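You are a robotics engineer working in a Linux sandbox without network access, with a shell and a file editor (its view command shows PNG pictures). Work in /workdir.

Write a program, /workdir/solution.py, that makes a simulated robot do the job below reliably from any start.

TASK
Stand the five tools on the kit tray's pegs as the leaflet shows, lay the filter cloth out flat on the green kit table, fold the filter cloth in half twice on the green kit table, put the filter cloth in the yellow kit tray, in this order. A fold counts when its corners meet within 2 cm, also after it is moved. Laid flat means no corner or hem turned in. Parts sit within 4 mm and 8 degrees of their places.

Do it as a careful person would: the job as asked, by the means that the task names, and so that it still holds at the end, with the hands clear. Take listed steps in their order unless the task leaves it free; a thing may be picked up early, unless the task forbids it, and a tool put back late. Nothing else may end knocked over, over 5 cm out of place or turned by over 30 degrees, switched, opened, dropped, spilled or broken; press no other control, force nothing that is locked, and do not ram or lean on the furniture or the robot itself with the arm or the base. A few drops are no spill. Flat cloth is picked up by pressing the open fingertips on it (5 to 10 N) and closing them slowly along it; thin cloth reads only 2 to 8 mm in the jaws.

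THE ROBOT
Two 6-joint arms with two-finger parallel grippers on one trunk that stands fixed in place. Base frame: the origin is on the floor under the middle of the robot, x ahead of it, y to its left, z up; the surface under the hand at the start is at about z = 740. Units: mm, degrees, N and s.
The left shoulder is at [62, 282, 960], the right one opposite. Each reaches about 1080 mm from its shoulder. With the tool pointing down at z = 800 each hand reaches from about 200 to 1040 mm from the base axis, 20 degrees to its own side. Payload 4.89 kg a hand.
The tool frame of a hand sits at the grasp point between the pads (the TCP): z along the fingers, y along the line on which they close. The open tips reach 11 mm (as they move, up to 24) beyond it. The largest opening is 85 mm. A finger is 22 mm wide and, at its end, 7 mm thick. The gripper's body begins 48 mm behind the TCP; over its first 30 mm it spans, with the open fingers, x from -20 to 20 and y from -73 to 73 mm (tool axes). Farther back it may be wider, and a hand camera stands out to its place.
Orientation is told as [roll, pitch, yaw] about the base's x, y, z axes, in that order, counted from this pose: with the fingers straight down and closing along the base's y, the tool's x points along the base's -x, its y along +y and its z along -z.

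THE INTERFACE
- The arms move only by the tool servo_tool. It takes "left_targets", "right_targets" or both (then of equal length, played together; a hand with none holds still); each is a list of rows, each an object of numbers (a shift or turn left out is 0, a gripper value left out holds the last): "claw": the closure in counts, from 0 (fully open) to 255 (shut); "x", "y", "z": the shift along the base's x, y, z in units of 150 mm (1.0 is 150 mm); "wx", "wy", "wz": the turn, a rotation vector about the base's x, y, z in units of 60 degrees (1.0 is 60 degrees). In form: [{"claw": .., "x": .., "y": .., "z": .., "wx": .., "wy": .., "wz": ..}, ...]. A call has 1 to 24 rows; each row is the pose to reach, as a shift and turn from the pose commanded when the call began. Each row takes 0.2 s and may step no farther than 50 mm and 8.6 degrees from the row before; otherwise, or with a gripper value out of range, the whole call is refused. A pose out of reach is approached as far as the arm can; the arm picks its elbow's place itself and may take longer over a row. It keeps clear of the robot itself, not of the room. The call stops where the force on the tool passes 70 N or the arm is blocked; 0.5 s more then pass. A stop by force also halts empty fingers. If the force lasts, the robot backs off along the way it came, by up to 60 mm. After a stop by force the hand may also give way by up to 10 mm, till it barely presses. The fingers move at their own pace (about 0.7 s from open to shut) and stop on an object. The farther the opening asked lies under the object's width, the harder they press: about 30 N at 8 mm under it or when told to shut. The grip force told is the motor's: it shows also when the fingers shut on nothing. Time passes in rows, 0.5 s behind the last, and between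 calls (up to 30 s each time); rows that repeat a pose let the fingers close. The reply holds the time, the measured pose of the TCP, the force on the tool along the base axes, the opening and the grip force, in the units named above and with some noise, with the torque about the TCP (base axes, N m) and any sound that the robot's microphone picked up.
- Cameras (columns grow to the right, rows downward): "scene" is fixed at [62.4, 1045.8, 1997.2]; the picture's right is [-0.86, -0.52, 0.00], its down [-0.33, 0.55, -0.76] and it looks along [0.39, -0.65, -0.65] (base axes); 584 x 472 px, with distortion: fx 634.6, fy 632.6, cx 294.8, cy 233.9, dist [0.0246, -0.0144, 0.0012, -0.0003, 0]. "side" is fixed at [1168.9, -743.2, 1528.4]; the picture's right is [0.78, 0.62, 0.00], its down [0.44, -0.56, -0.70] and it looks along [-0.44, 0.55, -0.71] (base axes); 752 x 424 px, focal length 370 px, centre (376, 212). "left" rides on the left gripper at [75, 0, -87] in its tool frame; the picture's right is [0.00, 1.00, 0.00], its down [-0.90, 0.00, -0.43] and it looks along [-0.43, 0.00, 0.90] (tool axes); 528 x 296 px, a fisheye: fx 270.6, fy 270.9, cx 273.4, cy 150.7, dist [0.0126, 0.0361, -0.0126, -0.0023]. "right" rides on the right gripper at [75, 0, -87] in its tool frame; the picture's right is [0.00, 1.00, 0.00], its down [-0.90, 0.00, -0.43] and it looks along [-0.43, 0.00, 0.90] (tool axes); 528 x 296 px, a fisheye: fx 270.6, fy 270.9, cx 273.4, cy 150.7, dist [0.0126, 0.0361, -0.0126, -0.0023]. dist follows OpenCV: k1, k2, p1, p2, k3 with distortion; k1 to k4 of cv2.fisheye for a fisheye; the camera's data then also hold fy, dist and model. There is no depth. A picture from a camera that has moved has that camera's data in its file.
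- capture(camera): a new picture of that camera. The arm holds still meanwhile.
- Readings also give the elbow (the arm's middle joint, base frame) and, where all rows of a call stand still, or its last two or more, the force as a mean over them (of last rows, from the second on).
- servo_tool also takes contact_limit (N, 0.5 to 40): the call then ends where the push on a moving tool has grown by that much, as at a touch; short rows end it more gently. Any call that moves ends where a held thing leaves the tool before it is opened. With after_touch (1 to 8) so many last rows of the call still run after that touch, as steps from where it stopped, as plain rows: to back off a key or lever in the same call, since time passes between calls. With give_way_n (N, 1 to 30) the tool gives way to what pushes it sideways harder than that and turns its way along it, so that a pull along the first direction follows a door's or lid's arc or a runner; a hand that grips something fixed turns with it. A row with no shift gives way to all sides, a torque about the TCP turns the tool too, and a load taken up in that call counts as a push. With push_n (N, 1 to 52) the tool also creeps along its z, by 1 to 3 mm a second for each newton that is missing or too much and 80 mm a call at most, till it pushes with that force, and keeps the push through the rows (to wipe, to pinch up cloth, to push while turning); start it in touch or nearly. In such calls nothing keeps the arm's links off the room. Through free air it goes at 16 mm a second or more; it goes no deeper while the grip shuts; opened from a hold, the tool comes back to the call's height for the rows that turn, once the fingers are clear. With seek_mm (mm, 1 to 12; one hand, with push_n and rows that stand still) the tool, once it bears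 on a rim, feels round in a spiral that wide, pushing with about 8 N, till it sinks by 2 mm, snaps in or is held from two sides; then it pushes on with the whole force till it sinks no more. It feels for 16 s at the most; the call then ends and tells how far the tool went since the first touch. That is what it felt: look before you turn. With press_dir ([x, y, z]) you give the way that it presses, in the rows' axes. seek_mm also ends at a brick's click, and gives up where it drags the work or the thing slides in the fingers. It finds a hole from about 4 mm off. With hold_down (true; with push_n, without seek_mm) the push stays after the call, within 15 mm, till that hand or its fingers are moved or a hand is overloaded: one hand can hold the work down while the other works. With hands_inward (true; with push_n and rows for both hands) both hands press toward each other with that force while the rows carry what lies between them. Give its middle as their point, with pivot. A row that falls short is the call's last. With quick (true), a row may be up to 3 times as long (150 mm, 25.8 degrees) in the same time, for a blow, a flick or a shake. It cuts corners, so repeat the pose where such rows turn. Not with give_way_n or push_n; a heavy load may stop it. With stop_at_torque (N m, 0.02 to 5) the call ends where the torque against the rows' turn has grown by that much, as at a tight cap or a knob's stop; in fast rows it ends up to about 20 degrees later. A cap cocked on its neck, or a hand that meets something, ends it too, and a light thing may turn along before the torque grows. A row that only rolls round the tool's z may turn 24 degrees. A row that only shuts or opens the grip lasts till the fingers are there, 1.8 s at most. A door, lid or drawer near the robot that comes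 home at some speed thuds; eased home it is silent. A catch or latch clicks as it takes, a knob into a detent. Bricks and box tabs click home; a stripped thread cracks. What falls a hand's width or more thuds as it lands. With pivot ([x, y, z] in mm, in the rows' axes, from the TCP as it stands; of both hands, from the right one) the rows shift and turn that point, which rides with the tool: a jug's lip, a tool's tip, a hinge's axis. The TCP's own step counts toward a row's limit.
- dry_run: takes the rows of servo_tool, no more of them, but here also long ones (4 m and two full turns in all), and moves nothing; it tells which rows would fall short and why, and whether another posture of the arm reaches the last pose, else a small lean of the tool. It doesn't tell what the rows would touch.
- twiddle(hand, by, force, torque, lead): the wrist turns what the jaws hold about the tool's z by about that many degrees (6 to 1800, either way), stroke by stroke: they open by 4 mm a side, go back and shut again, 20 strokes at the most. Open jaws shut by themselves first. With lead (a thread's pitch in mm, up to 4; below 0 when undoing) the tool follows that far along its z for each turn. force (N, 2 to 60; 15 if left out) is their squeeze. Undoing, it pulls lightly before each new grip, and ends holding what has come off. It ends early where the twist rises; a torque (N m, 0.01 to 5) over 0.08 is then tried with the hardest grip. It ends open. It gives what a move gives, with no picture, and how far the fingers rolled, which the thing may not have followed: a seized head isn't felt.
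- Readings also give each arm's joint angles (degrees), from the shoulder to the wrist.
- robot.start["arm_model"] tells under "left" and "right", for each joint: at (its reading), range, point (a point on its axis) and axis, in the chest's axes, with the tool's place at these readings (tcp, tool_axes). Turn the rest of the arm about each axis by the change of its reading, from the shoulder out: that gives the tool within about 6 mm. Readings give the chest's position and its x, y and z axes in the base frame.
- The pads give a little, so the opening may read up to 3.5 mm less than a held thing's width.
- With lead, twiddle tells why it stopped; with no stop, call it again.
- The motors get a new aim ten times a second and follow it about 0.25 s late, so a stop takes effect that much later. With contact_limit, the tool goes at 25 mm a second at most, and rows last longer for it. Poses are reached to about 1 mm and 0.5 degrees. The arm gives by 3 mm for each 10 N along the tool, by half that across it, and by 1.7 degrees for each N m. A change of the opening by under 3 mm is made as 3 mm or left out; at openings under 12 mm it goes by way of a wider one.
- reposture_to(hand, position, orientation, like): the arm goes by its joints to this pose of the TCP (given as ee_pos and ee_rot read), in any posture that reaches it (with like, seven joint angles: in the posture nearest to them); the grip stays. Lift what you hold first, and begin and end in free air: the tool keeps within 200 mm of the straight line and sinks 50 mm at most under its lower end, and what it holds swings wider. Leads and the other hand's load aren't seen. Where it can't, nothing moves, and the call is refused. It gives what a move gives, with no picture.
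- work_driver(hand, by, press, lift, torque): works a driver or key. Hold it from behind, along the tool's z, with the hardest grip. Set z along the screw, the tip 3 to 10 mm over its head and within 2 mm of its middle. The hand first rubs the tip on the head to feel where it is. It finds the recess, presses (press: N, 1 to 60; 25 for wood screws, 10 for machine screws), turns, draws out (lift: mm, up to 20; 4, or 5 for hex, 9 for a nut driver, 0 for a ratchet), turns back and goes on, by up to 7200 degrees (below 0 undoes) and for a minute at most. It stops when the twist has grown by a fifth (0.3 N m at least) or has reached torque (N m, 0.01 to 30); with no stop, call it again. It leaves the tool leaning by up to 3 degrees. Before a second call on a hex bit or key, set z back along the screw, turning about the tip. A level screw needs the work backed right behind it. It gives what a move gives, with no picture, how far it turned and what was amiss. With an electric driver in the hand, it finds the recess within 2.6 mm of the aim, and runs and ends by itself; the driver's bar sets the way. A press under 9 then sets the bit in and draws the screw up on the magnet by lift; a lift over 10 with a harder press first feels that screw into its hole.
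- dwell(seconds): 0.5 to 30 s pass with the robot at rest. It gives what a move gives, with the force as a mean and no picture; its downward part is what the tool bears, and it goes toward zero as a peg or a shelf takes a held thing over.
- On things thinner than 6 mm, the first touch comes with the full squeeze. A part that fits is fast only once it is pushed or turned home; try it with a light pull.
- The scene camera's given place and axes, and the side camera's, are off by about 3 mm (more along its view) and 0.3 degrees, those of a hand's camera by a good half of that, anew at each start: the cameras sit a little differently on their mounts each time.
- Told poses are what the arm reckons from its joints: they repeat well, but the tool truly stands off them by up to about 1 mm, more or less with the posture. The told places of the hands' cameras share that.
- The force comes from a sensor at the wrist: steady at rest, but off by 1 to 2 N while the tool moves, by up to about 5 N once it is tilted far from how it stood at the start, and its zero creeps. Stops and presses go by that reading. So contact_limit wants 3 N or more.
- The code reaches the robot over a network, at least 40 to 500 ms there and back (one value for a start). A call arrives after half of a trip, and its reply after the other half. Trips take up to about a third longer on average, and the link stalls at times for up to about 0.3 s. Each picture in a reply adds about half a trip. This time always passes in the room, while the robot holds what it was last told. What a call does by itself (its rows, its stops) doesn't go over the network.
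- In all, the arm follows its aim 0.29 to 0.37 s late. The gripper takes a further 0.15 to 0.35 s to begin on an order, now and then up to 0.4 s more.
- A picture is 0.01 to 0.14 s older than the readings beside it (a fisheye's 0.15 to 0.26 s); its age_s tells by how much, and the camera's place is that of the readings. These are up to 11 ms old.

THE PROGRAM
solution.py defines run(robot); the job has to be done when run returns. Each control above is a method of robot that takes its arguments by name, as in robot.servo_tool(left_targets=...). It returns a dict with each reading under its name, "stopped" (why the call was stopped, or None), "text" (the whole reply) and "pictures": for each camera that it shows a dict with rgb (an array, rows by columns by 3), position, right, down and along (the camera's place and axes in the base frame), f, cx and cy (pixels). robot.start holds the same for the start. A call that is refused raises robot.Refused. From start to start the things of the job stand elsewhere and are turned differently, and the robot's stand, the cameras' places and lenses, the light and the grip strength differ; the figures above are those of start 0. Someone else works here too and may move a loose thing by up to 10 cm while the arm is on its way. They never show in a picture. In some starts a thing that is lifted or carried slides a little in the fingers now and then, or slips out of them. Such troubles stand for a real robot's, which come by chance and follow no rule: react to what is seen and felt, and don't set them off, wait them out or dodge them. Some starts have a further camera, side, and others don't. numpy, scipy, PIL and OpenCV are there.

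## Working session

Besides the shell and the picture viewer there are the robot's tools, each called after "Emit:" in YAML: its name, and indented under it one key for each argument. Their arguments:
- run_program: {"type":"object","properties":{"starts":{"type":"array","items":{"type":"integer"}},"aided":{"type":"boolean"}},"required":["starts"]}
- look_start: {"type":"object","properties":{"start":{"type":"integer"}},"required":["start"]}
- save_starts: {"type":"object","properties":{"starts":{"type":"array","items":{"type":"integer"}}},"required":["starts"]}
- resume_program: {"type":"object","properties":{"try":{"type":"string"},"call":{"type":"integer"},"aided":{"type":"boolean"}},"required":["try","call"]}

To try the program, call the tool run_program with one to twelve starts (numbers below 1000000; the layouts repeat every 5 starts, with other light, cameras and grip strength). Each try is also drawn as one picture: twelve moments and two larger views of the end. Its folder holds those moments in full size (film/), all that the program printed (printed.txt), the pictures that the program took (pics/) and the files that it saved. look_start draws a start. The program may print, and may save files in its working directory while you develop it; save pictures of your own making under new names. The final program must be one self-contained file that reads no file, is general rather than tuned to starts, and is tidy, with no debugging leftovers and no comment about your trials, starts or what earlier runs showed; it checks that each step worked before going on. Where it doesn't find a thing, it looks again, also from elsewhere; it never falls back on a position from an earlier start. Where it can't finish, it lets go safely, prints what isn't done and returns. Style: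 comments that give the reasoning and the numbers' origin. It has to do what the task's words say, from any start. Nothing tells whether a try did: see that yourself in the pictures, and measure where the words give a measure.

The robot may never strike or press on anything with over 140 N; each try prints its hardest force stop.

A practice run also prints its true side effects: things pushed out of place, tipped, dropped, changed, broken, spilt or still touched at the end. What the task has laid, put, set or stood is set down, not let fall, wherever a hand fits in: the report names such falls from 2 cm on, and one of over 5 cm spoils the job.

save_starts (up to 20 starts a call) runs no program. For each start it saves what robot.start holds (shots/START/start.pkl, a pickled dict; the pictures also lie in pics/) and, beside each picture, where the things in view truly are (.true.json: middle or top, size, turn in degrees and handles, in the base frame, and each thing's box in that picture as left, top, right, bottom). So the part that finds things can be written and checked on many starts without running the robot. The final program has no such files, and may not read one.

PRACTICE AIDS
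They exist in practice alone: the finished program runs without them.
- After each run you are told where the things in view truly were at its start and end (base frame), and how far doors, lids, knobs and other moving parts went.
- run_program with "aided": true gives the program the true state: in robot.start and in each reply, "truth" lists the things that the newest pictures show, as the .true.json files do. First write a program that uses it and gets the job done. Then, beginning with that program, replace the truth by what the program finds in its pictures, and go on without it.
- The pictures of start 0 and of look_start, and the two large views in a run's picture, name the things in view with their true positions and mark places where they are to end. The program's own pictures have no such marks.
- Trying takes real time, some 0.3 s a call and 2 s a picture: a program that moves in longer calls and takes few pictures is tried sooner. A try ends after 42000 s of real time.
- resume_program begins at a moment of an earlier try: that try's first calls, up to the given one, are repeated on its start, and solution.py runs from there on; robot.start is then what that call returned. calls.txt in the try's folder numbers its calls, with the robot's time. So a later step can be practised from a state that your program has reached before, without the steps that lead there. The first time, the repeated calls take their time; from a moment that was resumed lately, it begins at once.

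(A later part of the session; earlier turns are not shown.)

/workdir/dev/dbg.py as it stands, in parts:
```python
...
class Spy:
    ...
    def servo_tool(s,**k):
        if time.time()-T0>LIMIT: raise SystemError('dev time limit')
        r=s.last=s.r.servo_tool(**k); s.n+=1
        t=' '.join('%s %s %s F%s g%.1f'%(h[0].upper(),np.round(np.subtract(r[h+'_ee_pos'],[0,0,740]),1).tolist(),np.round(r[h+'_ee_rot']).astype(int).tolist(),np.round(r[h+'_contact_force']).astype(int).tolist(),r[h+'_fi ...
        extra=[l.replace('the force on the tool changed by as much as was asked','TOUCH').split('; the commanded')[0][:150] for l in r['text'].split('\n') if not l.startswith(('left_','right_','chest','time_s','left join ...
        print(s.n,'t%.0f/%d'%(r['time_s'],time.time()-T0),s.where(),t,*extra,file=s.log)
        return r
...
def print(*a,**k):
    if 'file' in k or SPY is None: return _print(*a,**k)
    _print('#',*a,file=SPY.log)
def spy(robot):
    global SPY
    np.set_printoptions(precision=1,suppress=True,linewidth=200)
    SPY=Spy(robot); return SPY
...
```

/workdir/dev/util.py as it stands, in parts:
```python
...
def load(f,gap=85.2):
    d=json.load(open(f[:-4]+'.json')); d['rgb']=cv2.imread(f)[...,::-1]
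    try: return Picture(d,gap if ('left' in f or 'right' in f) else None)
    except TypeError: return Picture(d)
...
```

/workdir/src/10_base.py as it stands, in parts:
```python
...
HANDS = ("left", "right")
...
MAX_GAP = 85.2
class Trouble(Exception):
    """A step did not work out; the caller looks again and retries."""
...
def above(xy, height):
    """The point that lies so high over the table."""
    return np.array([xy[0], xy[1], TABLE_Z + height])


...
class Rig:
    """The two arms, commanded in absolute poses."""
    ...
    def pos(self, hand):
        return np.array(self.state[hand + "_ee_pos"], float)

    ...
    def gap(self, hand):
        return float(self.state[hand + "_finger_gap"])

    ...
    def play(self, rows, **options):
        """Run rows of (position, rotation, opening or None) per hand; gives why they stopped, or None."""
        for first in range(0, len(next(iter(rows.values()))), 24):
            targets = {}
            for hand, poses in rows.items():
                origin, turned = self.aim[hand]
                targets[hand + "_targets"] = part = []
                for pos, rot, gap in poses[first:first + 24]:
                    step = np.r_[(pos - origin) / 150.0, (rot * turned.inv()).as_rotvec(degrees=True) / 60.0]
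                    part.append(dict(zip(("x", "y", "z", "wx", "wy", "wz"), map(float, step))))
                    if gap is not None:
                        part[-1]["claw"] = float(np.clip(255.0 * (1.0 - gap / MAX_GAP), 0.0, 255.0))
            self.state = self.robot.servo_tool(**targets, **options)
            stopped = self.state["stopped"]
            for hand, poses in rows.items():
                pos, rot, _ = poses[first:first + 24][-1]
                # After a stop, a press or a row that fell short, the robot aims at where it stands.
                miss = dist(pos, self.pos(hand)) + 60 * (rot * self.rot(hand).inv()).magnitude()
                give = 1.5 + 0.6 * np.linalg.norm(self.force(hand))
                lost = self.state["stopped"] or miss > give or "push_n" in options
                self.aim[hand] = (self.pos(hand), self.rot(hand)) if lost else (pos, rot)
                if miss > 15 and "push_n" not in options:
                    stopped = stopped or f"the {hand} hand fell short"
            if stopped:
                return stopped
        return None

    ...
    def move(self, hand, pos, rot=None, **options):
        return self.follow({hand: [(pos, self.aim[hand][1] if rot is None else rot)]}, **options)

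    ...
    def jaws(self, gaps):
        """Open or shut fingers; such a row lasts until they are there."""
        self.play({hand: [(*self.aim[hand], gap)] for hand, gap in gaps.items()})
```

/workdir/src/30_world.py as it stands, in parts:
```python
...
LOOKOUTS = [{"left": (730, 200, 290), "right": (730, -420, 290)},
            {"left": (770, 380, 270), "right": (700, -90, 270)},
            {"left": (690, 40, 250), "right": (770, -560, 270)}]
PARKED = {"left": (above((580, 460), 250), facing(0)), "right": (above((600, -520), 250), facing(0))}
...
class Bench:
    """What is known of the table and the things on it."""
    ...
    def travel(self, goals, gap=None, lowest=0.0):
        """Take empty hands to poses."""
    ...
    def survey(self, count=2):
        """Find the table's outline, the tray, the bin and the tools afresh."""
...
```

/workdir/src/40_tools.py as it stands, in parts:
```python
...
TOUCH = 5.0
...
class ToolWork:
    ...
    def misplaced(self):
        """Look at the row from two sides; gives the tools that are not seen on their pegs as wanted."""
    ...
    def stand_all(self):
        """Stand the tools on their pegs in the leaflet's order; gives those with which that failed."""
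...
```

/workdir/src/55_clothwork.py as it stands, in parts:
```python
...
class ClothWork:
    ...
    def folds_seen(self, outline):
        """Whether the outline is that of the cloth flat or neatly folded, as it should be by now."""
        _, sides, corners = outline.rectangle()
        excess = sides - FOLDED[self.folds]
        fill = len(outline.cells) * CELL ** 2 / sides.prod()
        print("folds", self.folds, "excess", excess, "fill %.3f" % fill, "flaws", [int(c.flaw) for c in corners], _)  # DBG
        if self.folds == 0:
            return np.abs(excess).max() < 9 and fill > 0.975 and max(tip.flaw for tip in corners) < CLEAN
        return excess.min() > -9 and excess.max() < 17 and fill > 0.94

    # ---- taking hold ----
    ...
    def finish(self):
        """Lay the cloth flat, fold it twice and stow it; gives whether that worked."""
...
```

```bash
cd /workdir && cat dev/mk.sh dev/dbg.py dev/util.py dev/show.py dev/ev.py; cat tmp/t2.py; cat dev/exp.py
```

```text
#!/bin/bash
# usage: dev/mk.sh < main   -> solution.py = src + dbg + main
cd /workdir; cat src/*.py dev/dbg.py dev/exp.py - > solution.py; python3 -m py_compile solution.py; date

import time, pickle
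T0=time.time()
class Spy:
    def __init__(s,r): s.r=r; s.start=r.start; s.Refused=r.Refused; s.log=open('log.txt','w',buffering=1); s.last=r.start; s.meta=[]; s.rig=None; s.n=0
    def where(s):
        import sys
        f=sys._getframe(2); n=[]
        while f and f.f_code.co_name!='run':
            if f.f_code.co_name not in('play','follow','move','shift','picture','<listcomp>','travel','travel_alone'): n.append(f.f_code.co_name)
            if isinstance(f.f_locals.get('self'),Rig): s.rig=f.f_locals['self']
            f=f.f_back
        return '<'.join(n[:2])
    def servo_tool(s,**k):
        if time.time()-T0>LIMIT: raise SystemError('dev time limit')
        r=s.last=s.r.servo_tool(**k); s.n+=1
        t=' '.join('%s %s %s F%s g%.1f'%(h[0].upper(),np.round(np.subtract(r[h+'_ee_pos'],[0,0,740]),1).tolist(),np.round(r[h+'_ee_rot']).astype(int).tolist(),np.round(r[h+'_contact_force']).astype(int).tolist(),r[h+'_finger_gap']) for h in HANDS if h+'_targets' in k).replace(', ',',')
        extra=[l.replace('the force on the tool changed by as much as was asked','TOUCH').split('; the commanded')[0][:150] for l in r['text'].split('\n') if not l.startswith(('left_','right_','chest','time_s','left joints','right joints'))]
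        print(s.n,'t%.0f/%d'%(r['time_s'],time.time()-T0),s.where(),t,*extra,file=s.log)
        return r
    def capture(s,camera):
        r=s.r.capture(camera=camera); s.n+=1; w=s.where()
        tr=r.get('truth'); tr=tr['things'] if isinstance(tr,dict) else tr
        s.truth=tr; c=[t for t in tr or [] if t['name']=='filter cloth']
        s.meta.append(dict(n=s.n,cam=camera,where=w,gap=s.last.get(camera+'_finger_gap'),truth=tr,state={k:v for k,v in s.last.items() if k.endswith(('ee_pos','ee_rot','gap','time_s'))},mount=s.rig.mount_error.get(camera) if s.rig else None))
        pickle.dump(s.meta,open('meta.pkl','wb'))
        print(s.n,'PIC',len(s.meta)-1,camera,w,*([str((np.array(c[0]['own_corners'])-[0,0,740]).astype(int).tolist()).replace(' ',''),c[0]['lies_open'],c[0]['top_z']-740] if c and SHOWCLOTH else []),file=s.log)
        return r
    def __getattr__(s,n): return getattr(s.r,n)
SHOWCLOTH=True
LIMIT=1200
_print=print
SPY=None
def print(*a,**k):
    if 'file' in k or SPY is None: return _print(*a,**k)
    _print('#',*a,file=SPY.log)
def spy(robot):
    global SPY
    np.set_printoptions(precision=1,suppress=True,linewidth=200)
    SPY=Spy(robot); return SPY
def cloth(c='side'):
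    SPY.capture(camera=c)
    for t in SPY.truth or []:
        if t['name']=='filter cloth': return np.array(t['own_corners'])
import sys,glob,json,os,cv2,numpy as np
sys.path.insert(0,'/workdir/dev')
from mont import mont
def lib():
    g={}
    exec(compile(''.join(open(f).read() for f in sorted(glob.glob('/workdir/src/*.py'))),'lib','exec'),g); return g
globals().update({k:v for k,v in lib().items() if k[0]!='_'})
def rundir(n): return glob.glob('/workdir/runs/%03d_*'%n)[0]
def load(f,gap=85.2):
    d=json.load(open(f[:-4]+'.json')); d['rgb']=cv2.imread(f)[...,::-1]
    try: return Picture(d,gap if ('left' in f or 'right' in f) else None)
    except TypeError: return Picture(d)
def pic(run,n,gap=85.2): return load(glob.glob(rundir(run)+'/pics/%03d_*.png'%n)[0],gap)
import pickle
def rdir(run,start=None): return sorted(glob.glob('/workdir/runs/%03d_start%s'%(run,'*' if start is None else start)))[0]
class shots:
    def __init__(s,run,start=None):
        d=rdir(run,start); s.meta=pickle.load(open(d+'/meta.pkl','rb'))
        s.files=sorted(glob.glob(d+'/pics/*.png'),key=lambda f:int(os.path.basename(f).split('_')[0]))[-len(s.meta):]
    def __len__(s): return len(s.meta)
    def __getitem__(s,i):
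        m=s.meta[i]; f=s.files[i]; d=json.load(open(f[:-4]+'.json')); d['rgb']=cv2.imread(f)[...,::-1]
        p=Picture(d,m['gap'] if m['gap'] is not None else 85,m['mount'] if m['mount'] is not None else np.zeros(6)); p.meta=m; return p
PAL=np.array([[255,0,255],[0,140,0],[255,0,0],[0,100,255],[0,255,255],[0,0,0],[128,128,128],[200,230,255]],np.uint8)
def bgr(p): return p.rgb[...,::-1].copy()
def draw(p,solid,im=None,s=1):
    im=cv2.resize(bgr(p),None,fx=s,fy=s,interpolation=cv2.INTER_CUBIC) if im is None else im
    for r in p.project(solid): cv2.polylines(im,[np.round((r+0.5)*s-0.5).astype(np.int32)],True,(0,255,255))
    return im
np.set_printoptions(precision=1,suppress=True,linewidth=200)
from util import *
# show.py run start idxlist [cols] [width]
run=int(sys.argv[1]) if sys.argv[1]!='last' else int(sorted(glob.glob('/workdir/runs/*'))[-1].split('/')[-1][:3])
a=sys.argv[2:]+[None]*5
S=shots(run,None if a[0] in(None,'-') else a[0]); cols,w=int(a[2] or 3),int(a[3] or 440)
idx=range(len(S)) if a[1] in(None,'-') else [i for t in a[1].split(',') for i in (range(int(t.split(':')[0]),min(len(S),int(t.split(':')[1])+1)) if ':' in t else [int(t)])]
ims=[]
for k in idx:
    i=cv2.imread(S.files[k]); s=min(w/i.shape[1],w*0.565/i.shape[0]); i=cv2.resize(i,None,fx=s,fy=s,interpolation=cv2.INTER_AREA if s<1 else cv2.INTER_CUBIC)
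    cv2.putText(i,'%d %s %s'%(k,S.meta[k]['cam'],S.meta[k]['where']),(2,12),0,0.45,(255,0,255),1); ims.append(i)
cv2.imwrite('/workdir/tmp/a.png',mont(ims,cols))
# events of a run: troubles, and what moved (aided)
import pickle,sys,glob,numpy as np
d=sorted(glob.glob('/workdir/runs/%03d_start%s'%(int(sys.argv[1]),sys.argv[2] if len(sys.argv)>2 else '*')))[0]
M={m['n']:m for m in pickle.load(open(d+'/meta.pkl','rb'))}; K={}; prev=''
for l in open(d+'/log.txt').read().split('\n'):
    if l.startswith('#'):
        if ':' in l: print(prev[:120])
        print(l.split('; the comm')[0][:150])
    elif ' PIC ' in l:
        m=M[int(l.split()[0])]
        for t in m['truth'] or []:
            if 'tilt' not in t: continue
            k=t['name']
            if k in K and np.linalg.norm(np.subtract(t['centre'],K[k]))>3: print('    @',m['n'],'pic',l.split()[2],k,np.array(t['centre'],int).tolist(),'tilt',t['tilt'],'yaw',t['yaw'])
            K[k]=t['centre']
    else: prev=l
import sys; sys.path.insert(0,'/workdir/dev')
from util import *
import time
class B: front=599.; top=(GRID[...,0]>603)&(GRID[...,1]>-736)&(GRID[...,1]<536)
for run,i,near,h in ((14,2,(780,-140),1),(16,1,(760,-110),4),(17,3,(700,-110),7),(22,1,(700,-110),7),(16,3,(700,-110),7),(23,3,(762,-425),11),(21,4,(762,-425),11),(20,4,(762,-425),11),(18,5,(762,-425),11)):
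    p=shots(run)[i]; t=time.time()
    b=B(); Bench.gauge_front(b,p)
    o=Outline(b,[p],near,h); pl,sd,cs=o.rectangle(); t1=time.time()-t
    print(run,'front',b.front,pl,sd,round(len(o.cells)*4/sd.prod(),3),[(c.point,int(c.flaw)) for c in cs],round(t1,1))
    print('   tips',[(c.point,int(c.way),int(c.flaw)) for c in o.tips()],len(list(o.clean_edges())))

def press_drag(b,paths,rots=None,force=4,step=12):
    rots=rots or {h:facing(0) for h in paths}
    R={h:within_reach(h,above(max(p,key=lambda q:dist(q,arm_base(h)[:2])),60),rots[h]) for h,p in paths.items()}
    b.follow({h:[(above(p[0],80),R[h]),(above(p[0],30),R[h])] for h,p in paths.items()},gap=0)
    n=[int(max(dist(p[i],p[i+1]) for p in paths.values())/step)+1 for i in range(len(next(iter(paths.values())))-1)]
    b.play({h:[(above(p[0],30),R[h],None)]*2+[(above(np.add(p[i],np.subtract(p[i+1],p[i])*k/m),30),R[h],None) for i,m in enumerate(n) for k in range(1,m+1)] for h,p in paths.items()},push_n=force,press_dir=[0,0,-1])
    b.follow({h:[(b.aim[h][0]+50*UP,R[h])] for h in paths})
def tipto(p,rot): return (np.asarray(p,float)-23.6*tool_axes(rot)[:,2],rot)
def sideways(h,lean): return facing(-90*SIDE[h],lean,0)
def rep(c='side'):
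    C=cloth(c)
    if C is not None:
        t=[t for t in SPY.truth if t['name']=='filter cloth'][0]
        _print(SPY.n,(C-[0,0,740]).astype(int).tolist(),[int(dist(C[i],C[i-3])) for i in range(4)],t['lies_open'],t['top_z']-740,'gaps',SPY.last['left_finger_gap'],SPY.last['right_finger_gap'])
    return C
def pinch_rot(h,p,inward):
    c=[(lean+0.05*abs(wrap(yaw-outward(h,p))),facing(yaw,s*lean)) for yaw in (bearing(inward)+90,bearing(inward)-90) for s in (1,-1) for lean in range(0,45,3) if reach_margin(h,above(p,90),facing(yaw,s*lean))>6]
    return min(c,key=lambda t:t[0])[1]
def tips(p,hgt,rot,gap):
    A=tool_axes(rot); return (above(p,hgt+11*abs(A[2,0])+(gap/2+7)*abs(A[2,1]))-tip_reach(gap)*A[:,2],rot)
def hem_pinch(b,G,span=40,out=2,push=7):
    R={h:pinch_rot(h,*g) for h,g in G.items()}
    mid=lambda h,g:G[h][0]+G[h][1]*(span-out-g/2)
    b.follow({h:[tips(mid(h,span),60,R[h],span),tips(mid(h,span),6,R[h],span)] for h in G},gap=span)
    gs=[span]*2+list(np.linspace(span,0,7)[1:])
    b.play({h:[(*tips(mid(h,g0),6,R[h],span),g) for g0,g in zip([span]+gs,gs+[0])] for h in G},push_n=push,press_dir=[0,0,-1])
    return R
def look(b,h,xy,hgt=150,yaw=0,lean=0):
    p=above(xy,hgt); b.move(h,p,within_reach(h,p,facing(yaw,lean)),gap=85); return rep(h)
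def unpinch(b,G,span=44,push=5):
    R={h:b.aim[h][1] for h in G}
    gs=[None]*2+list(np.linspace(0,span,7)[1:])+[span]
    b.play({h:[(*tips(G[h][0]-G[h][1]*(g0 or 0)/2,6,R[h],0),g) for g0,g in zip([0]+gs,gs)] for h in G},push_n=push,press_dir=[0,0,-1])
    b.follow({h:[(b.aim[h][0]+60*UP,within_reach(h,b.aim[h][0]+60*UP,R[h]))] for h in G})
def mid_pinch(b,P,R,span=40,push=7):
    b.follow({h:[tips(P[h],60,R[h],span),tips(P[h],7,R[h],span)] for h in P},gap=span)
    b.play({h:[(*b.aim[h],g) for g in [span]*2+list(np.linspace(span,0,6)[1:])] for h in P},push_n=push,press_dir=[0,0,-1])
def overview(b,xy,hgt=200):
    b.follow({'left':[(above(b.pos('left'),150),b.aim['left'][1]),(above((660,200),200),facing(-45))],'right':[(above(b.pos('right'),150),within_reach('right',above(b.pos('right'),150),b.aim['right'][1])),(above(np.add(xy,(35,0)),hgt),facing(0,-10))]},gap=85)
    return rep('right')[:,:2]
```

```bash
cd /workdir && nproc && free -g && ls -la src && python3 -c "
import json,glob
for n in range(5):
    f=sorted(glob.glob('shots/%d/pics/*scene*.true.json'%n))[0]
    d=json.load(open(f)); d=d['things'] if isinstance(d,dict) else d
    for t in d:
        if 'cloth' in t['name']: print(n,{k:v for k,v in t.items() if k!='box'})
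"
```

```text
2
               total        used        free      shared  buff/cache   available
Mem:               3           0           3           0           0           3
Swap:              0           0           0
total 116
drwxr-xr-x  2 agent agent  4096 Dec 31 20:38 .
drwxr-xr-x 10 agent agent  4096 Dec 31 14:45 ..
-rw-r--r--  1 agent agent  8743 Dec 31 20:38 10_base.py
-rw-r--r--  1 agent agent 11496 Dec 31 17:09 20_vision.py
-rw-r--r--  1 agent agent 21105 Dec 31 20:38 30_world.py
-rw-r--r--  1 agent agent 18966 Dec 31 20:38 40_tools.py
-rw-r--r--  1 agent agent  5636 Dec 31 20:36 45_outline.py
-rw-r--r--  1 agent agent 10409 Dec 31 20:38 50_cloth.py
-rw-r--r--  1 agent agent 20201 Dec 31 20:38 55_clothwork.py
0 {'name': 'filter cloth', 'centre': [940.0, 253.0, 772.0], 'corners': [[985.0, 178.0, 784.0], [958.0, 372.0, 774.0], [890.0, 359.0, 779.0], [914.0, 148.0, 754.0]], 'top_z': 828.0, 'own_corners': [[887.0, 219.0, 749.0], [941.0, 145.0, 749.0], [999.0, 251.0, 765.0], [958.0, 372.0, 774.0]], 'lies_open': 0.19}
1 {'name': 'filter cloth', 'centre': [931.0, 262.0, 774.0], 'corners': [[1003.0, 286.0, 763.0], [890.0, 396.0, 781.0], [843.0, 344.0, 797.0], [950.0, 145.0, 749.0]], 'top_z': 829.0, 'own_corners': [[874.0, 213.0, 749.0], [950.0, 145.0, 749.0], [971.0, 297.0, 805.0], [887.0, 375.0, 766.0]], 'lies_open': 0.22}
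2 {'name': 'filter cloth', 'centre': [941.0, 236.0, 777.0], 'corners': [[1014.0, 299.0, 787.0], [921.0, 351.0, 744.0], [877.0, 145.0, 758.0], [903.0, 133.0, 758.0]], 'top_z': 823.0, 'own_corners': [[895.0, 232.0, 764.0], [898.0, 140.0, 768.0], [1014.0, 299.0, 787.0], [921.0, 351.0, 744.0]], 'lies_open': 0.18}
3 {'name': 'filter cloth', 'centre': [937.0, 258.0, 779.0], 'corners': [[997.0, 263.0, 757.0], [910.0, 379.0, 741.0], [861.0, 348.0, 754.0], [935.0, 151.0, 763.0]], 'top_z': 825.0, 'own_corners': [[881.0, 214.0, 749.0], [935.0, 151.0, 763.0], [999.0, 293.0, 800.0], [906.0, 338.0, 741.0]], 'lies_open': 0.19}
3 {'name': 'cloth bin', 'centre': [932.0, 172.0, 762.0], 'size': [270.0, 220.0, 45.0], 'yaw': -89.0, 'tilt': 0, 'foot_top_z': [740.0, 785.0]}
4 {'name': 'filter cloth', 'centre': [935.0, 259.0, 762.0], 'corners': [[964.0, 162.0, 741.0], [980.0, 338.0, 768.0], [877.0, 388.0, 751.0], [920.0, 153.0, 742.0]], 'top_z': 812.0, 'own_corners': [[880.0, 209.0, 741.0], [946.0, 144.0, 741.0], [991.0, 259.0, 791.0], [870.0, 377.0, 748.0]], 'lies_open': 0.2}
```

```bash
cd /workdir && python3 - <<'E'
import re
p='src/10_base.py'; s=open(p).read()
s=s.replace('''            self.state = self.robot.servo_tool(**targets, **options)
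''','''            try:
                self.state = self.robot.servo_tool(**targets, **options)
            except self.robot.Refused as refusal:
                raise Trouble(f"a move was refused: {refusal}") from refusal
''')
open(p,'w').write(s)
p='src/55_clothwork.py'; s=open(p).read()
s=s.replace('''        return excess.min() > -9 and excess.max() < 17 and fill > 0.94
''','''        return excess.min() > -9 and excess.max() < 17 and excess.sum() < 25 and fill > 0.94
''')
open(p,'w').write(s)
E
cat > src/60_run.py <<'E'

# --------------------------------------------------------------------------
# The job.
# --------------------------------------------------------------------------
def stand_clear(bench):
    """Lower what a hand may still hold, let go, and take the hands away from the table."""
    rig = bench.rig
    for hand in HANDS:
        if rig.state[hand + "_grasp_force"] > 5 and rig.gap(hand) > ONE_LAYER:
            rig.move(hand, above(rig.pos(hand), 30), speed=25, contact_limit=TOUCH)
            rig.jaws({hand: min(rig.gap(hand) + 30, MAX_GAP)})
    bench.travel(PARKED)


def run(robot):
    bench = Bench(Rig(robot))
    tool_work, cloth_work = ToolWork(bench), ClothWork(bench)
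    off_their_pegs, stowed = bench.tools, False
    try:
        try:
            bench.survey()
        except Trouble:
            bench.survey(len(LOOKOUTS))
        off_their_pegs = tool_work.stand_all()
        stowed = cloth_work.finish()
        off_their_pegs = tool_work.misplaced()
    except Trouble as trouble:
        print(f"giving up: {trouble}")
    try:
        stand_clear(bench)
    except Trouble as trouble:
        print(f"the hands are not clear: {trouble}")
    for tool in off_their_pegs:
        print(f"not done: the {tool.name} is not seen on its peg")
    if not stowed:
        print("not done: the filter cloth is not seen folded in the tray")
E
dev/mk.sh <<'E'
LIMIT=2400
_run=run
def run(robot):
    _run(spy(robot))
E
```

```text
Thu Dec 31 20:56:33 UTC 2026
```

Emit:
run_program:
  starts: [5]
  aided: true

```text
start 5: the program crashed; ended at 626 s after 330 calls; force stops 0; side effects: none; picture: runs/024_start5/film.png
truly, at the start (base frame, mm): crevice tool middle [763.0, 327.0, 807.0], turned -56.0 degrees; blower cone middle [661.0, 285.0, 792.0], turned -100.0 degrees; dusting brush middle [749.0, 252.0, 778.0], turned -87.0 degrees; stepped adaptor middle [661.0, 145.0, 781.0], turned -68.0 degrees; upholstery tool middle [760.0, 167.0, 777.0], turned -64.0 degrees; filter cloth middle [940.0, 253.0, 772.0], its own corners [[887.0, 219.0, 749.0], [941.0, 145.0, 749.0], [999.0, 251.0, 765.0], [958.0, 372.0, 774.0]], 19% lying open; green kit table top [965.0, -100.0, 740.0], turned -90.0 degrees; yellow kit tray top [762.0, -425.0, 744.0], turned -90.0 degrees
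truly, at the end (base frame, mm): crevice tool middle [919.0, -325.0, 811.0], turned -89.0 degrees; blower cone middle [919.0, -370.0, 796.0], turned -95.0 degrees; dusting brush middle [918.0, -423.0, 782.0], turned -12.0 degrees; stepped adaptor middle [846.0, -161.0, 758.0], turned -114.0 degrees; upholstery tool middle [760.0, 167.0, 777.0], turned -64.0 degrees; filter cloth middle [940.0, 253.0, 772.0], its own corners [[887.0, 219.0, 749.0], [941.0, 145.0, 749.0], [999.0, 251.0, 765.0], [958.0, 372.0, 774.0]], 19% lying open; green kit table top [965.0, -100.0, 740.0], turned -90.0 degrees; yellow kit tray top [763.0, -425.0, 744.0], turned -90.0 degrees; kit tray middle [806.0, -425.0, 755.0], turned -90.0 degrees; tool kit leaflet middle [1130.0, -370.0, 873.0], turned -94.0 degrees
Traceback (most recent call last):
  File "solution.py", line 1910, in run
    _run(spy(robot))
    ~~~~^^^^^^^^^^^^
  File "solution.py", line 1809, in run
    off_their_pegs = tool_work.stand_all()
  File "solution.py", line 1148, in stand_all
    self.stand(tool)
    ~~~~~~~~~~^^^^^^
  File "solution.py", line 1128, in stand
    self.raise_fallen(tool)
    ~~~~~~~~~~~~~~~~~^^^^^^
  File "solution.py", line 1054, in raise_fallen
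    bench.travel_alone(hand, pos, within_reach(hand, pos, facing(0)))
    ~~~~~~~~~~~~~~~~~~^^^^^^^^^^^^^^^^^^^^^^^^^^^^^^^^^^^^^^^^^^^^^^^
  File "solution.py", line 632, in travel_alone
    self.travel({hand: (pos, rot), other: PARKED[other]}, gap, lowest)
    ~~~~~~~~~~~^^^^^^^^^^^^^^^^^^^^^^^^^^^^^^^^^^^^^^^^^^^^^^^^^^^^^^^
  File "solution.py", line 620, in travel
    stopped = self.rig.follow({hand: self.route(hand, *goal, lowest) for hand, goal in goals.items()}, gap=gap)
  File "solution.py", line 208, in follow
    return self.play(rows, **options)
           ~~~~~~~~~^^^^^^^^^^^^^^^^^
  File "solution.py", line 177, in play
    self.state = self.robot.servo_tool(**targets, **options)
                 ~~~~~~~~~~~~~~~~~~~~~^^^^^^^^^^^^^^^^^^^^^^
  File "solution.py", line 1836, in servo_tool
    if time.time()-T0>LIMIT: raise SystemError('dev time limit')
                             ^^^^^^^^^^^^^^^^^^^^^^^^^^^^^^^^^^^
SystemError: dev time limit
```

```bash
cd /workdir && python3 dev/ev.py 24 | cut -c1-220 | tail -70; tail -3 runs/024*/log.txt
```

```text
# stepped adaptor peg [-0.3 -0.7]
# tap (0, 0) 26.299999999999955
# tap (1.6, 0) 26.200000000000045
# tap (-1.6, 0) 26.299999999999955
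# tap (0.8, 1.4) 26.100000000000023
# tap (-0.8, -1.4) 26.0
# tap (0.8, -1.4) 26.299999999999955
# tap (-0.8, 1.4) 26.200000000000045
# tap (3.2, 0) 25.799999999999955
# tap (-3.2, 0) 25.700000000000045
163 t318/1185 feel_onto_peg<put_on_peg R [919.0,-480.0,85.7] [0,0,90] F[1,1,0] g22.4 stopped in row 3 (right hand): TOUC
# stepped adaptor: the stepped adaptor does not go onto its peg
    @ 169 pic 26 stepped adaptor [780, -81, 781] tilt 0 yaw -69.0
    @ 174 pic 27 stepped adaptor [843, -452, 831] tilt 0 yaw -65.0
# stepped adaptor seat [ 2.8 -4. ] 0.8675835372207409
# stepped adaptor peg [-0.2 -0.7]
# tap (0, 0) 26.399999999999977
# tap (1.6, 0) 26.299999999999955
# tap (-1.6, 0) 26.299999999999955
# tap (0.8, 1.4) 26.100000000000023
# tap (-0.8, -1.4) 26.0
# tap (0.8, -1.4) 26.0
# tap (-0.8, 1.4) 26.200000000000045
# tap (3.2, 0) 26.200000000000045
# tap (-3.2, 0) 26.0
192 t370/1405 feel_onto_peg<put_on_peg R [918.8,-483.3,86.0] [0,0,90] F[0,1,1] g22.4 stopped in row 3 (right hand): TOUC
# stepped adaptor: the stepped adaptor does not go onto its peg
    @ 198 pic 28 stepped adaptor [780, -79, 781] tilt 0 yaw -70.0
    @ 203 pic 29 stepped adaptor [844, -452, 830] tilt 0 yaw -65.0
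# stepped adaptor seat [ 1.8 -3. ] 0.8677357843480829
# stepped adaptor peg [ 0.1 -1.1]
# tap (0, 0) 28.5
# tap (1.6, 0) 28.5
# tap (-1.6, 0) 28.5
# tap (0.8, 1.4) 28.600000000000023
# tap (-0.8, -1.4) 28.600000000000023
# tap (0.8, -1.4) 28.399999999999977
# tap (-0.8, 1.4) 28.600000000000023
# tap (3.2, 0) 28.5
# tap (-3.2, 0) 28.5
221 t422/1626 feel_onto_peg<put_on_peg R [918.3,-479.3,88.5] [0,0,90] F[0,1,1] g22.1 stopped in row 3 (right hand): TOUC
# stepped adaptor: the stepped adaptor does not go onto its peg
    @ 227 pic 30 stepped adaptor [781, -81, 781] tilt 0 yaw -68.0
    @ 232 pic 31 stepped adaptor [843, -453, 830] tilt 0 yaw -63.0
# stepped adaptor seat [ 1.5 -4. ] 0.8531865805776446
# stepped adaptor peg [ 0.5 -0.8]
# tap (0, 0) 26.899999999999977
# tap (1.6, 0) 26.700000000000045
# tap (-1.6, 0) 26.600000000000023
# tap (0.8, 1.4) 26.600000000000023
# tap (-0.8, -1.4) 26.700000000000045
# tap (0.8, -1.4) 26.700000000000045
# tap (-0.8, 1.4) 26.299999999999955
# tap (3.2, 0) 26.299999999999955
# tap (-3.2, 0) 24.899999999999977
250 t475/1870 feel_onto_peg<put_on_peg R [918.7,-479.8,84.9] [0,0,90] F[0,0,1] g22.4 stopped in row 4 (right hand): TOUC
# stepped adaptor: the stepped adaptor does not go onto its peg
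    @ 256 pic 32 stepped adaptor [709, -87, 758] tilt 95 yaw -97.0
255 t488/1929 pick<put_on_peg R [780.0,-79.9,114.0] [0,0,85] F[0,1,1] g85.3
# stepped adaptor: the stepped adaptor is no longer where it was
272 t518/2026 jaws<raise_fallen R [717.8,-87.9,29.1] [0,-50,-10] F[1,1,2] g24.4
# stepped adaptor: the fingers missed the fallen stepped adaptor
    @ 276 pic 39 stepped adaptor [738, -103, 759] tilt 99 yaw -101.0
288 t549/2129 jaws<raise_fallen R [745.9,-105.4,30.3] [0,-52,-19] F[1,2,4] g23.7
# stepped adaptor: the fingers missed the fallen stepped adaptor
    @ 292 pic 45 stepped adaptor [843, -162, 758] tilt 95 yaw -116.0
304 t579/2238 jaws<raise_fallen R [833.0,-155.5,34.3] [0,-30,150] F[-2,0,3] g24.4
# stepped adaptor: the fingers missed the fallen stepped adaptor
320 t608/2338 jaws<raise_fallen R [830.9,-152.7,38.7] [0,9,-30] F[-1,1,3] g24.7
# stepped adaptor: the fingers missed the fallen stepped adaptor
328 PIC 60 right look_over<survey [[887,219,9],[941,145,9],[999,251,25],[958,372,34]] 0.19 88.0
329 t625/2397 raise_fallen<stand L [579.2,458.2,250.4] [0,0,0] F[0,0,1] g84.8 R [839.3,-227.3,170.0] [0,0,0] F[0,0,0] g84.8
330 PIC 61 right raise_fallen<stand [[887,219,9],[941,145,9],[999,251,25],[958,372,34]] 0.19 88.0
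```

```bash
cd /workdir && python3 dev/ev.py 24 | cut -c1-160 | grep -v "^# tap" | head -50; grep -c "" runs/024*/log.txt; grep -n "tap" runs/024*/log.txt | head -30
```

```text
    @ 23 pic 8 crevice tool [781, -79, 807] tilt 0 yaw -90.0
27 t55/157 carry<put_on_peg R [846.2,-245.9,151.5] [0,0,90] F[1,0,0] g0.0 stopped in row 10 (right hand): the held thing
# crevice tool: stopped in row 10 (right hand): the held thing left the tool
    @ 31 pic 9 crevice tool [846, -170, 807] tilt 0 yaw -90.0
    @ 42 pic 14 crevice tool [843, -300, 862] tilt 0 yaw -89.0
# crevice tool seat [-0.5  0. ] 0.9216328526032754
# crevice tool peg [0.1 0.5]
    @ 48 pic 15 crevice tool [918, -325, 811] tilt 0 yaw -89.0
    @ 58 pic 16 blower cone [780, -79, 792] tilt 0 yaw -100.0
    @ 63 pic 17 blower cone [844, -345, 843] tilt 1 yaw -95.0
# blower cone seat [-2.5  1.5] 0.8923194569309434
# blower cone peg [-0.   0.6]
    @ 69 pic 18 blower cone [918, -370, 796] tilt 0 yaw -95.0
    @ 75 pic 19 dusting brush [843, -398, 828] tilt 0 yaw -12.0
# dusting brush seat [-1.8  3. ] 0.0
# dusting brush peg [0.1 1. ]
    @ 81 pic 20 dusting brush [918, -423, 782] tilt 0 yaw -12.0
    @ 87 pic 21 stepped adaptor [844, -452, 830] tilt 0 yaw -67.0
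# stepped adaptor seat [ 3.  -3.8] 0.8448958238226745
# stepped adaptor peg [-0.3 -0.8]
105 t214/719 feel_onto_peg<put_on_peg R [919.1,-483.0,86.3] [0,0,90] F[0,1,1] g22.1 stopped in row 3 (right hand): TOUCH
# stepped adaptor: the stepped adaptor does not go onto its peg
    @ 111 pic 22 stepped adaptor [780, -80, 781] tilt 0 yaw -68.0
    @ 116 pic 23 stepped adaptor [844, -452, 830] tilt 0 yaw -64.0
# stepped adaptor seat [ 2.2 -4.2] 0.861441861539467
# stepped adaptor peg [-0.6 -0.6]
134 t266/955 feel_onto_peg<put_on_peg R [918.6,-480.0,86.1] [0,0,90] F[1,0,2] g22.4 stopped in row 3 (right hand): TOUCH
# stepped adaptor: the stepped adaptor does not go onto its peg
    @ 140 pic 24 stepped adaptor [780, -80, 781] tilt 0 yaw -69.0
    @ 145 pic 25 stepped adaptor [843, -453, 830] tilt 0 yaw -65.0
# stepped adaptor seat [ 0.2 -2.5] 0.8715592372076969
# stepped adaptor peg [-0.3 -0.7]
163 t318/1185 feel_onto_peg<put_on_peg R [919.0,-480.0,85.7] [0,0,90] F[1,1,0] g22.4 stopped in row 3 (right hand): TOUC
# stepped adaptor: the stepped adaptor does not go onto its peg
    @ 169 pic 26 stepped adaptor [780, -81, 781] tilt 0 yaw -69.0
    @ 174 pic 27 stepped adaptor [843, -452, 831] tilt 0 yaw -65.0
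# stepped adaptor seat [ 2.8 -4. ] 0.8675835372207409
# stepped adaptor peg [-0.2 -0.7]
192 t370/1405 feel_onto_peg<put_on_peg R [918.8,-483.3,86.0] [0,0,90] F[0,1,1] g22.4 stopped in row 3 (right hand): TOUC
# stepped adaptor: the stepped adaptor does not go onto its peg
    @ 198 pic 28 stepped adaptor [780, -79, 781] tilt 0 yaw -70.0
    @ 203 pic 29 stepped adaptor [844, -452, 830] tilt 0 yaw -65.0
# stepped adaptor seat [ 1.8 -3. ] 0.8677357843480829
# stepped adaptor peg [ 0.1 -1.1]
221 t422/1626 feel_onto_peg<put_on_peg R [918.3,-479.3,88.5] [0,0,90] F[0,1,1] g22.1 stopped in row 3 (right hand): TOUC
# stepped adaptor: the stepped adaptor does not go onto its peg
    @ 227 pic 30 stepped adaptor [781, -81, 781] tilt 0 yaw -68.0
    @ 232 pic 31 stepped adaptor [843, -453, 830] tilt 0 yaw -63.0
# stepped adaptor seat [ 1.5 -4. ] 0.8531865805776446
# stepped adaptor peg [ 0.5 -0.8]
417
48:# tap (0, 0) 3.7999999999999545
72:# tap (0, 0) 3.2000000000000455
87:# tap (0, 0) 4.600000000000023
102:# tap (0, 0) 26.299999999999955
105:# tap (1.6, 0) 26.299999999999955
108:# tap (-1.6, 0) 26.200000000000045
111:# tap (0.8, 1.4) 26.100000000000023
114:# tap (-0.8, -1.4) 26.100000000000023
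117:# tap (0.8, -1.4) 26.100000000000023
120:# tap (-0.8, 1.4) 26.200000000000045
123:# tap (3.2, 0) 26.399999999999977
126:# tap (-3.2, 0) 26.299999999999955
143:# tap (0, 0) 26.399999999999977
146:# tap (1.6, 0) 26.299999999999955
149:# tap (-1.6, 0) 26.299999999999955
152:# tap (0.8, 1.4) 26.200000000000045
155:# tap (-0.8, -1.4) 26.100000000000023
158:# tap (0.8, -1.4) 26.200000000000045
161:# tap (-0.8, 1.4) 26.100000000000023
164:# tap (3.2, 0) 26.100000000000023
167:# tap (-3.2, 0) 26.100000000000023
184:# tap (0, 0) 26.299999999999955
187:# tap (1.6, 0) 26.200000000000045
190:# tap (-1.6, 0) 26.299999999999955
193:# tap (0.8, 1.4) 26.100000000000023
196:# tap (-0.8, -1.4) 26.0
199:# tap (0.8, -1.4) 26.299999999999955
202:# tap (-0.8, 1.4) 26.200000000000045
205:# tap (3.2, 0) 25.799999999999955
208:# tap (-3.2, 0) 25.700000000000045
```

```bash
cd /workdir && python3 dev/show.py 24 - 25,27,29,31 2 640
```

```text
(no output)
```

View /workdir/tmp/a.png

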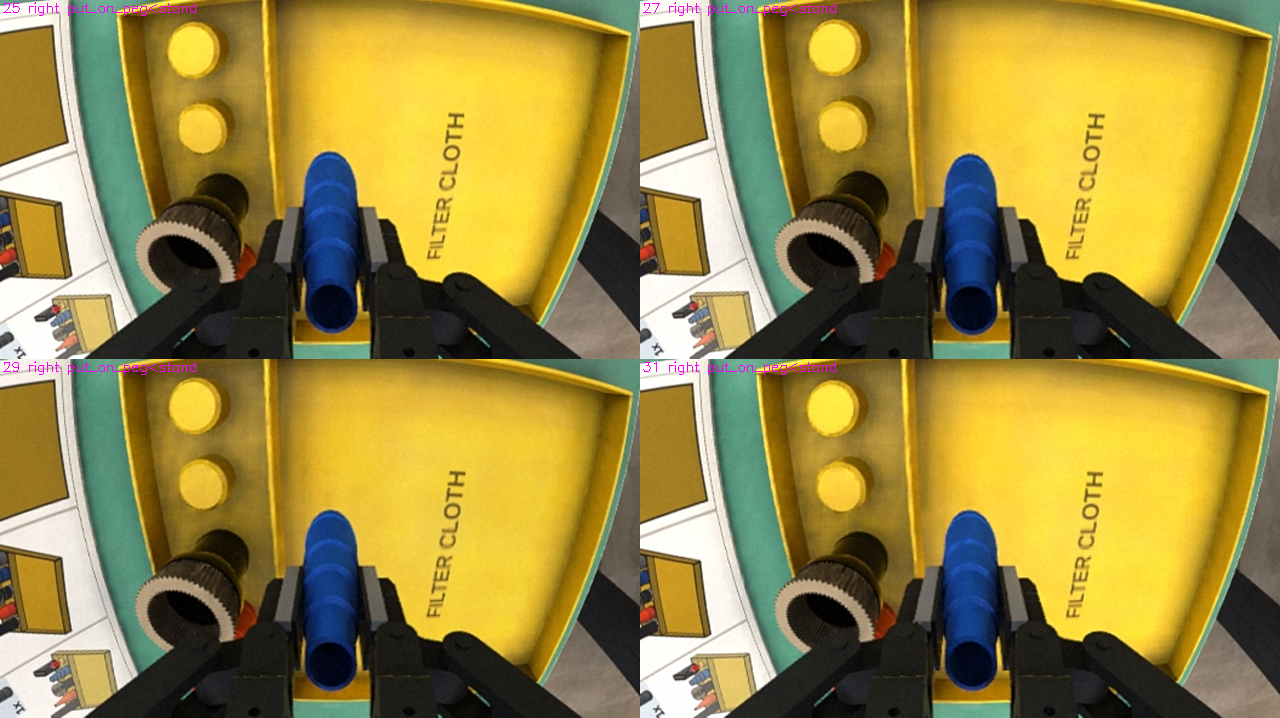

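```bash
cd /workdir && sed -n 88,104p runs/024*/log.txt | cut -c1-200; for r in runs/008* runs/009* runs/010*; do echo $r; grep -n -B3 -A6 "adaptor seat" $r/log.txt | cut -c1-170 | head -14; done; python3 - <<'E'
import pickle
for m in pickle.load(open('/workdir/runs/024_start5/meta.pkl','rb')):
    if m['n'] in (81,87,116,145,256):
        for t in m['truth']:
            if 'adaptor' in t['name'] or 'brush' in t['name']: print(m['n'],t)
E
```

```text
78 t165/526 jaws<let_go R [918.6,-423.6,74.7] [0,-30,90] F[-2,0,0] g65.3
79 t166/530 let_go<put_on_peg R [918.6,-423.6,124.9] [0,-30,90] F[-1,1,0] g64.7
80 t171/544 pick<put_on_peg R [660.0,144.7,113.3] [0,0,88] F[0,1,0] g84.8
81 PIC 20 right pick<put_on_peg [[887,219,9],[941,145,9],[999,251,25],[958,372,34]] 0.19 88.0
82 t174/552 pick<put_on_peg R [661.0,145.3,109.8] [0,0,88] F[1,0,0] g49.9
83 t176/560 pick<put_on_peg R [661.3,145.4,59.5] [0,0,88] F[0,0,1] g49.9
84 t179/567 jaws<pick R [661.0,145.0,60.1] [0,0,88] F[0,1,2] g22.1
85 t185/589 carry<put_on_peg R [763.0,-364.8,100.2] [0,0,90] F[0,1,0] g22.1
86 t187/597 carry<put_on_peg R [843.8,-452.3,110.0] [0,0,90] F[0,1,0] g22.1
87 PIC 21 right put_on_peg<stand [[887,219,9],[941,145,9],[999,251,25],[958,372,34]] 0.19 88.0
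# stepped adaptor seat [ 3.  -3.8] 0.8448958238226745
# stepped adaptor peg [-0.3 -0.8]
88 t189/607 feel_onto_peg<put_on_peg R [918.8,-479.8,105.1] [0,0,90] F[0,0,1] g22.1
89 t191/617 feel_onto_peg<put_on_peg R [919.2,-480.0,86.3] [0,0,90] F[0,1,1] g22.1 stopped in row 7 (right hand): TOUCH
# tap (0, 0) 26.299999999999955
90 t193/622 feel_onto_peg<put_on_peg R [918.4,-478.6,89.3] [0,0,90] F[0,0,-1] g22.1
91 t194/629 feel_onto_peg<put_on_peg R [918.7,-478.6,86.3] [0,0,90] F[0,0,1] g22.1 stopped in row 3 (right hand): TOUCH
runs/008_start1
runs/008_start2
runs/008_start4
runs/009_start0
231-225 PIC 109 right pick<put_on_peg
232-226 t331/1494 carry<put_on_peg R [841.5,-451.3,107.9] [0,0,90] F[0,0,-1] g24.5
233-227 PIC 110 right put_on_peg<advance
234:# stepped adaptor seat [-1.8  2.8  0.2] [-2.  3.  0.] peg [-0.4 -0.6]
235-228 t333/1503 put_on_peg<advance R [916.8,-476.6,97.4] [0,0,90] F[0,0,0] g24.5
236-229 t335/1511 put_on_peg<advance R [916.6,-476.4,86.1] [0,0,90] F[0,0,2] g24.5 stopped in row 5 (right hand): the force on the tool changed by as much as was asked; t
237-230 t352/1614 put_on_peg<advance R [922.3,-477.4,86.3] [0,0,90] F[-2,4,9] g24.5 the right tool went since the first touch: [6.0, -0.9, 0.0]
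238-# stepped adaptor: the stepped adaptor does not go onto its peg
239-231 t357/1633 carry<set_down R [719.8,-122.1,108.2] [0,0,90] F[-1,0,-1] g24.5
240-232 t358/1637 set_down<recover R [720.1,-122.2,78.3] [0,0,90] F[0,0,0] g24.5
--
273-264 PIC 122 right pick<put_on_peg
274-265 t409/1831 carry<put_on_peg R [841.8,-451.3,108.1] [0,0,90] F[0,0,0] g24.5
275-266 PIC 123 right put_on_peg<advance
runs/010_start3
81 {'name': 'dusting brush', 'centre': [918.0, -423.0, 782.0], 'size': [55.0, 55.0, 76.0], 'yaw': -12.0, 'tilt': 0, 'foot_top_z': [744.0, 820.0]}
81 {'name': 'stepped adaptor', 'centre': [661.0, 145.0, 781.0], 'size': [38.0, 38.0, 82.0], 'yaw': -68.0, 'tilt': 0, 'foot_top_z': [740.0, 822.0]}
87 {'name': 'dusting brush', 'centre': [918.0, -423.0, 782.0], 'size': [55.0, 55.0, 76.0], 'yaw': -12.0, 'tilt': 0, 'foot_top_z': [744.0, 820.0]}
87 {'name': 'stepped adaptor', 'centre': [844.0, -452.0, 830.0], 'size': [38.0, 38.0, 82.0], 'yaw': -67.0, 'tilt': 0, 'foot_top_z': [789.0, 871.0]}
116 {'name': 'dusting brush', 'centre': [918.0, -423.0, 782.0], 'size': [55.0, 55.0, 76.0], 'yaw': -12.0, 'tilt': 0, 'foot_top_z': [744.0, 820.0]}
116 {'name': 'stepped adaptor', 'centre': [844.0, -452.0, 830.0], 'size': [38.0, 38.0, 82.0], 'yaw': -64.0, 'tilt': 0, 'foot_top_z': [789.0, 871.0]}
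145 {'name': 'dusting brush', 'centre': [918.0, -423.0, 782.0], 'size': [55.0, 55.0, 76.0], 'yaw': -12.0, 'tilt': 0, 'foot_top_z': [744.0, 820.0]}
145 {'name': 'stepped adaptor', 'centre': [843.0, -453.0, 830.0], 'size': [38.0, 38.0, 82.0], 'yaw': -65.0, 'tilt': 0, 'foot_top_z': [789.0, 872.0]}
256 {'name': 'dusting brush', 'centre': [918.0, -423.0, 782.0], 'size': [55.0, 55.0, 76.0], 'yaw': -12.0, 'tilt': 0, 'foot_top_z': [744.0, 820.0]}
256 {'name': 'stepped adaptor', 'centre': [709.0, -87.0, 758.0], 'size': [38.0, 38.0, 82.0], 'yaw': -97.0, 'tilt': 95, 'foot_top_z': [729.0, 787.0]}
```

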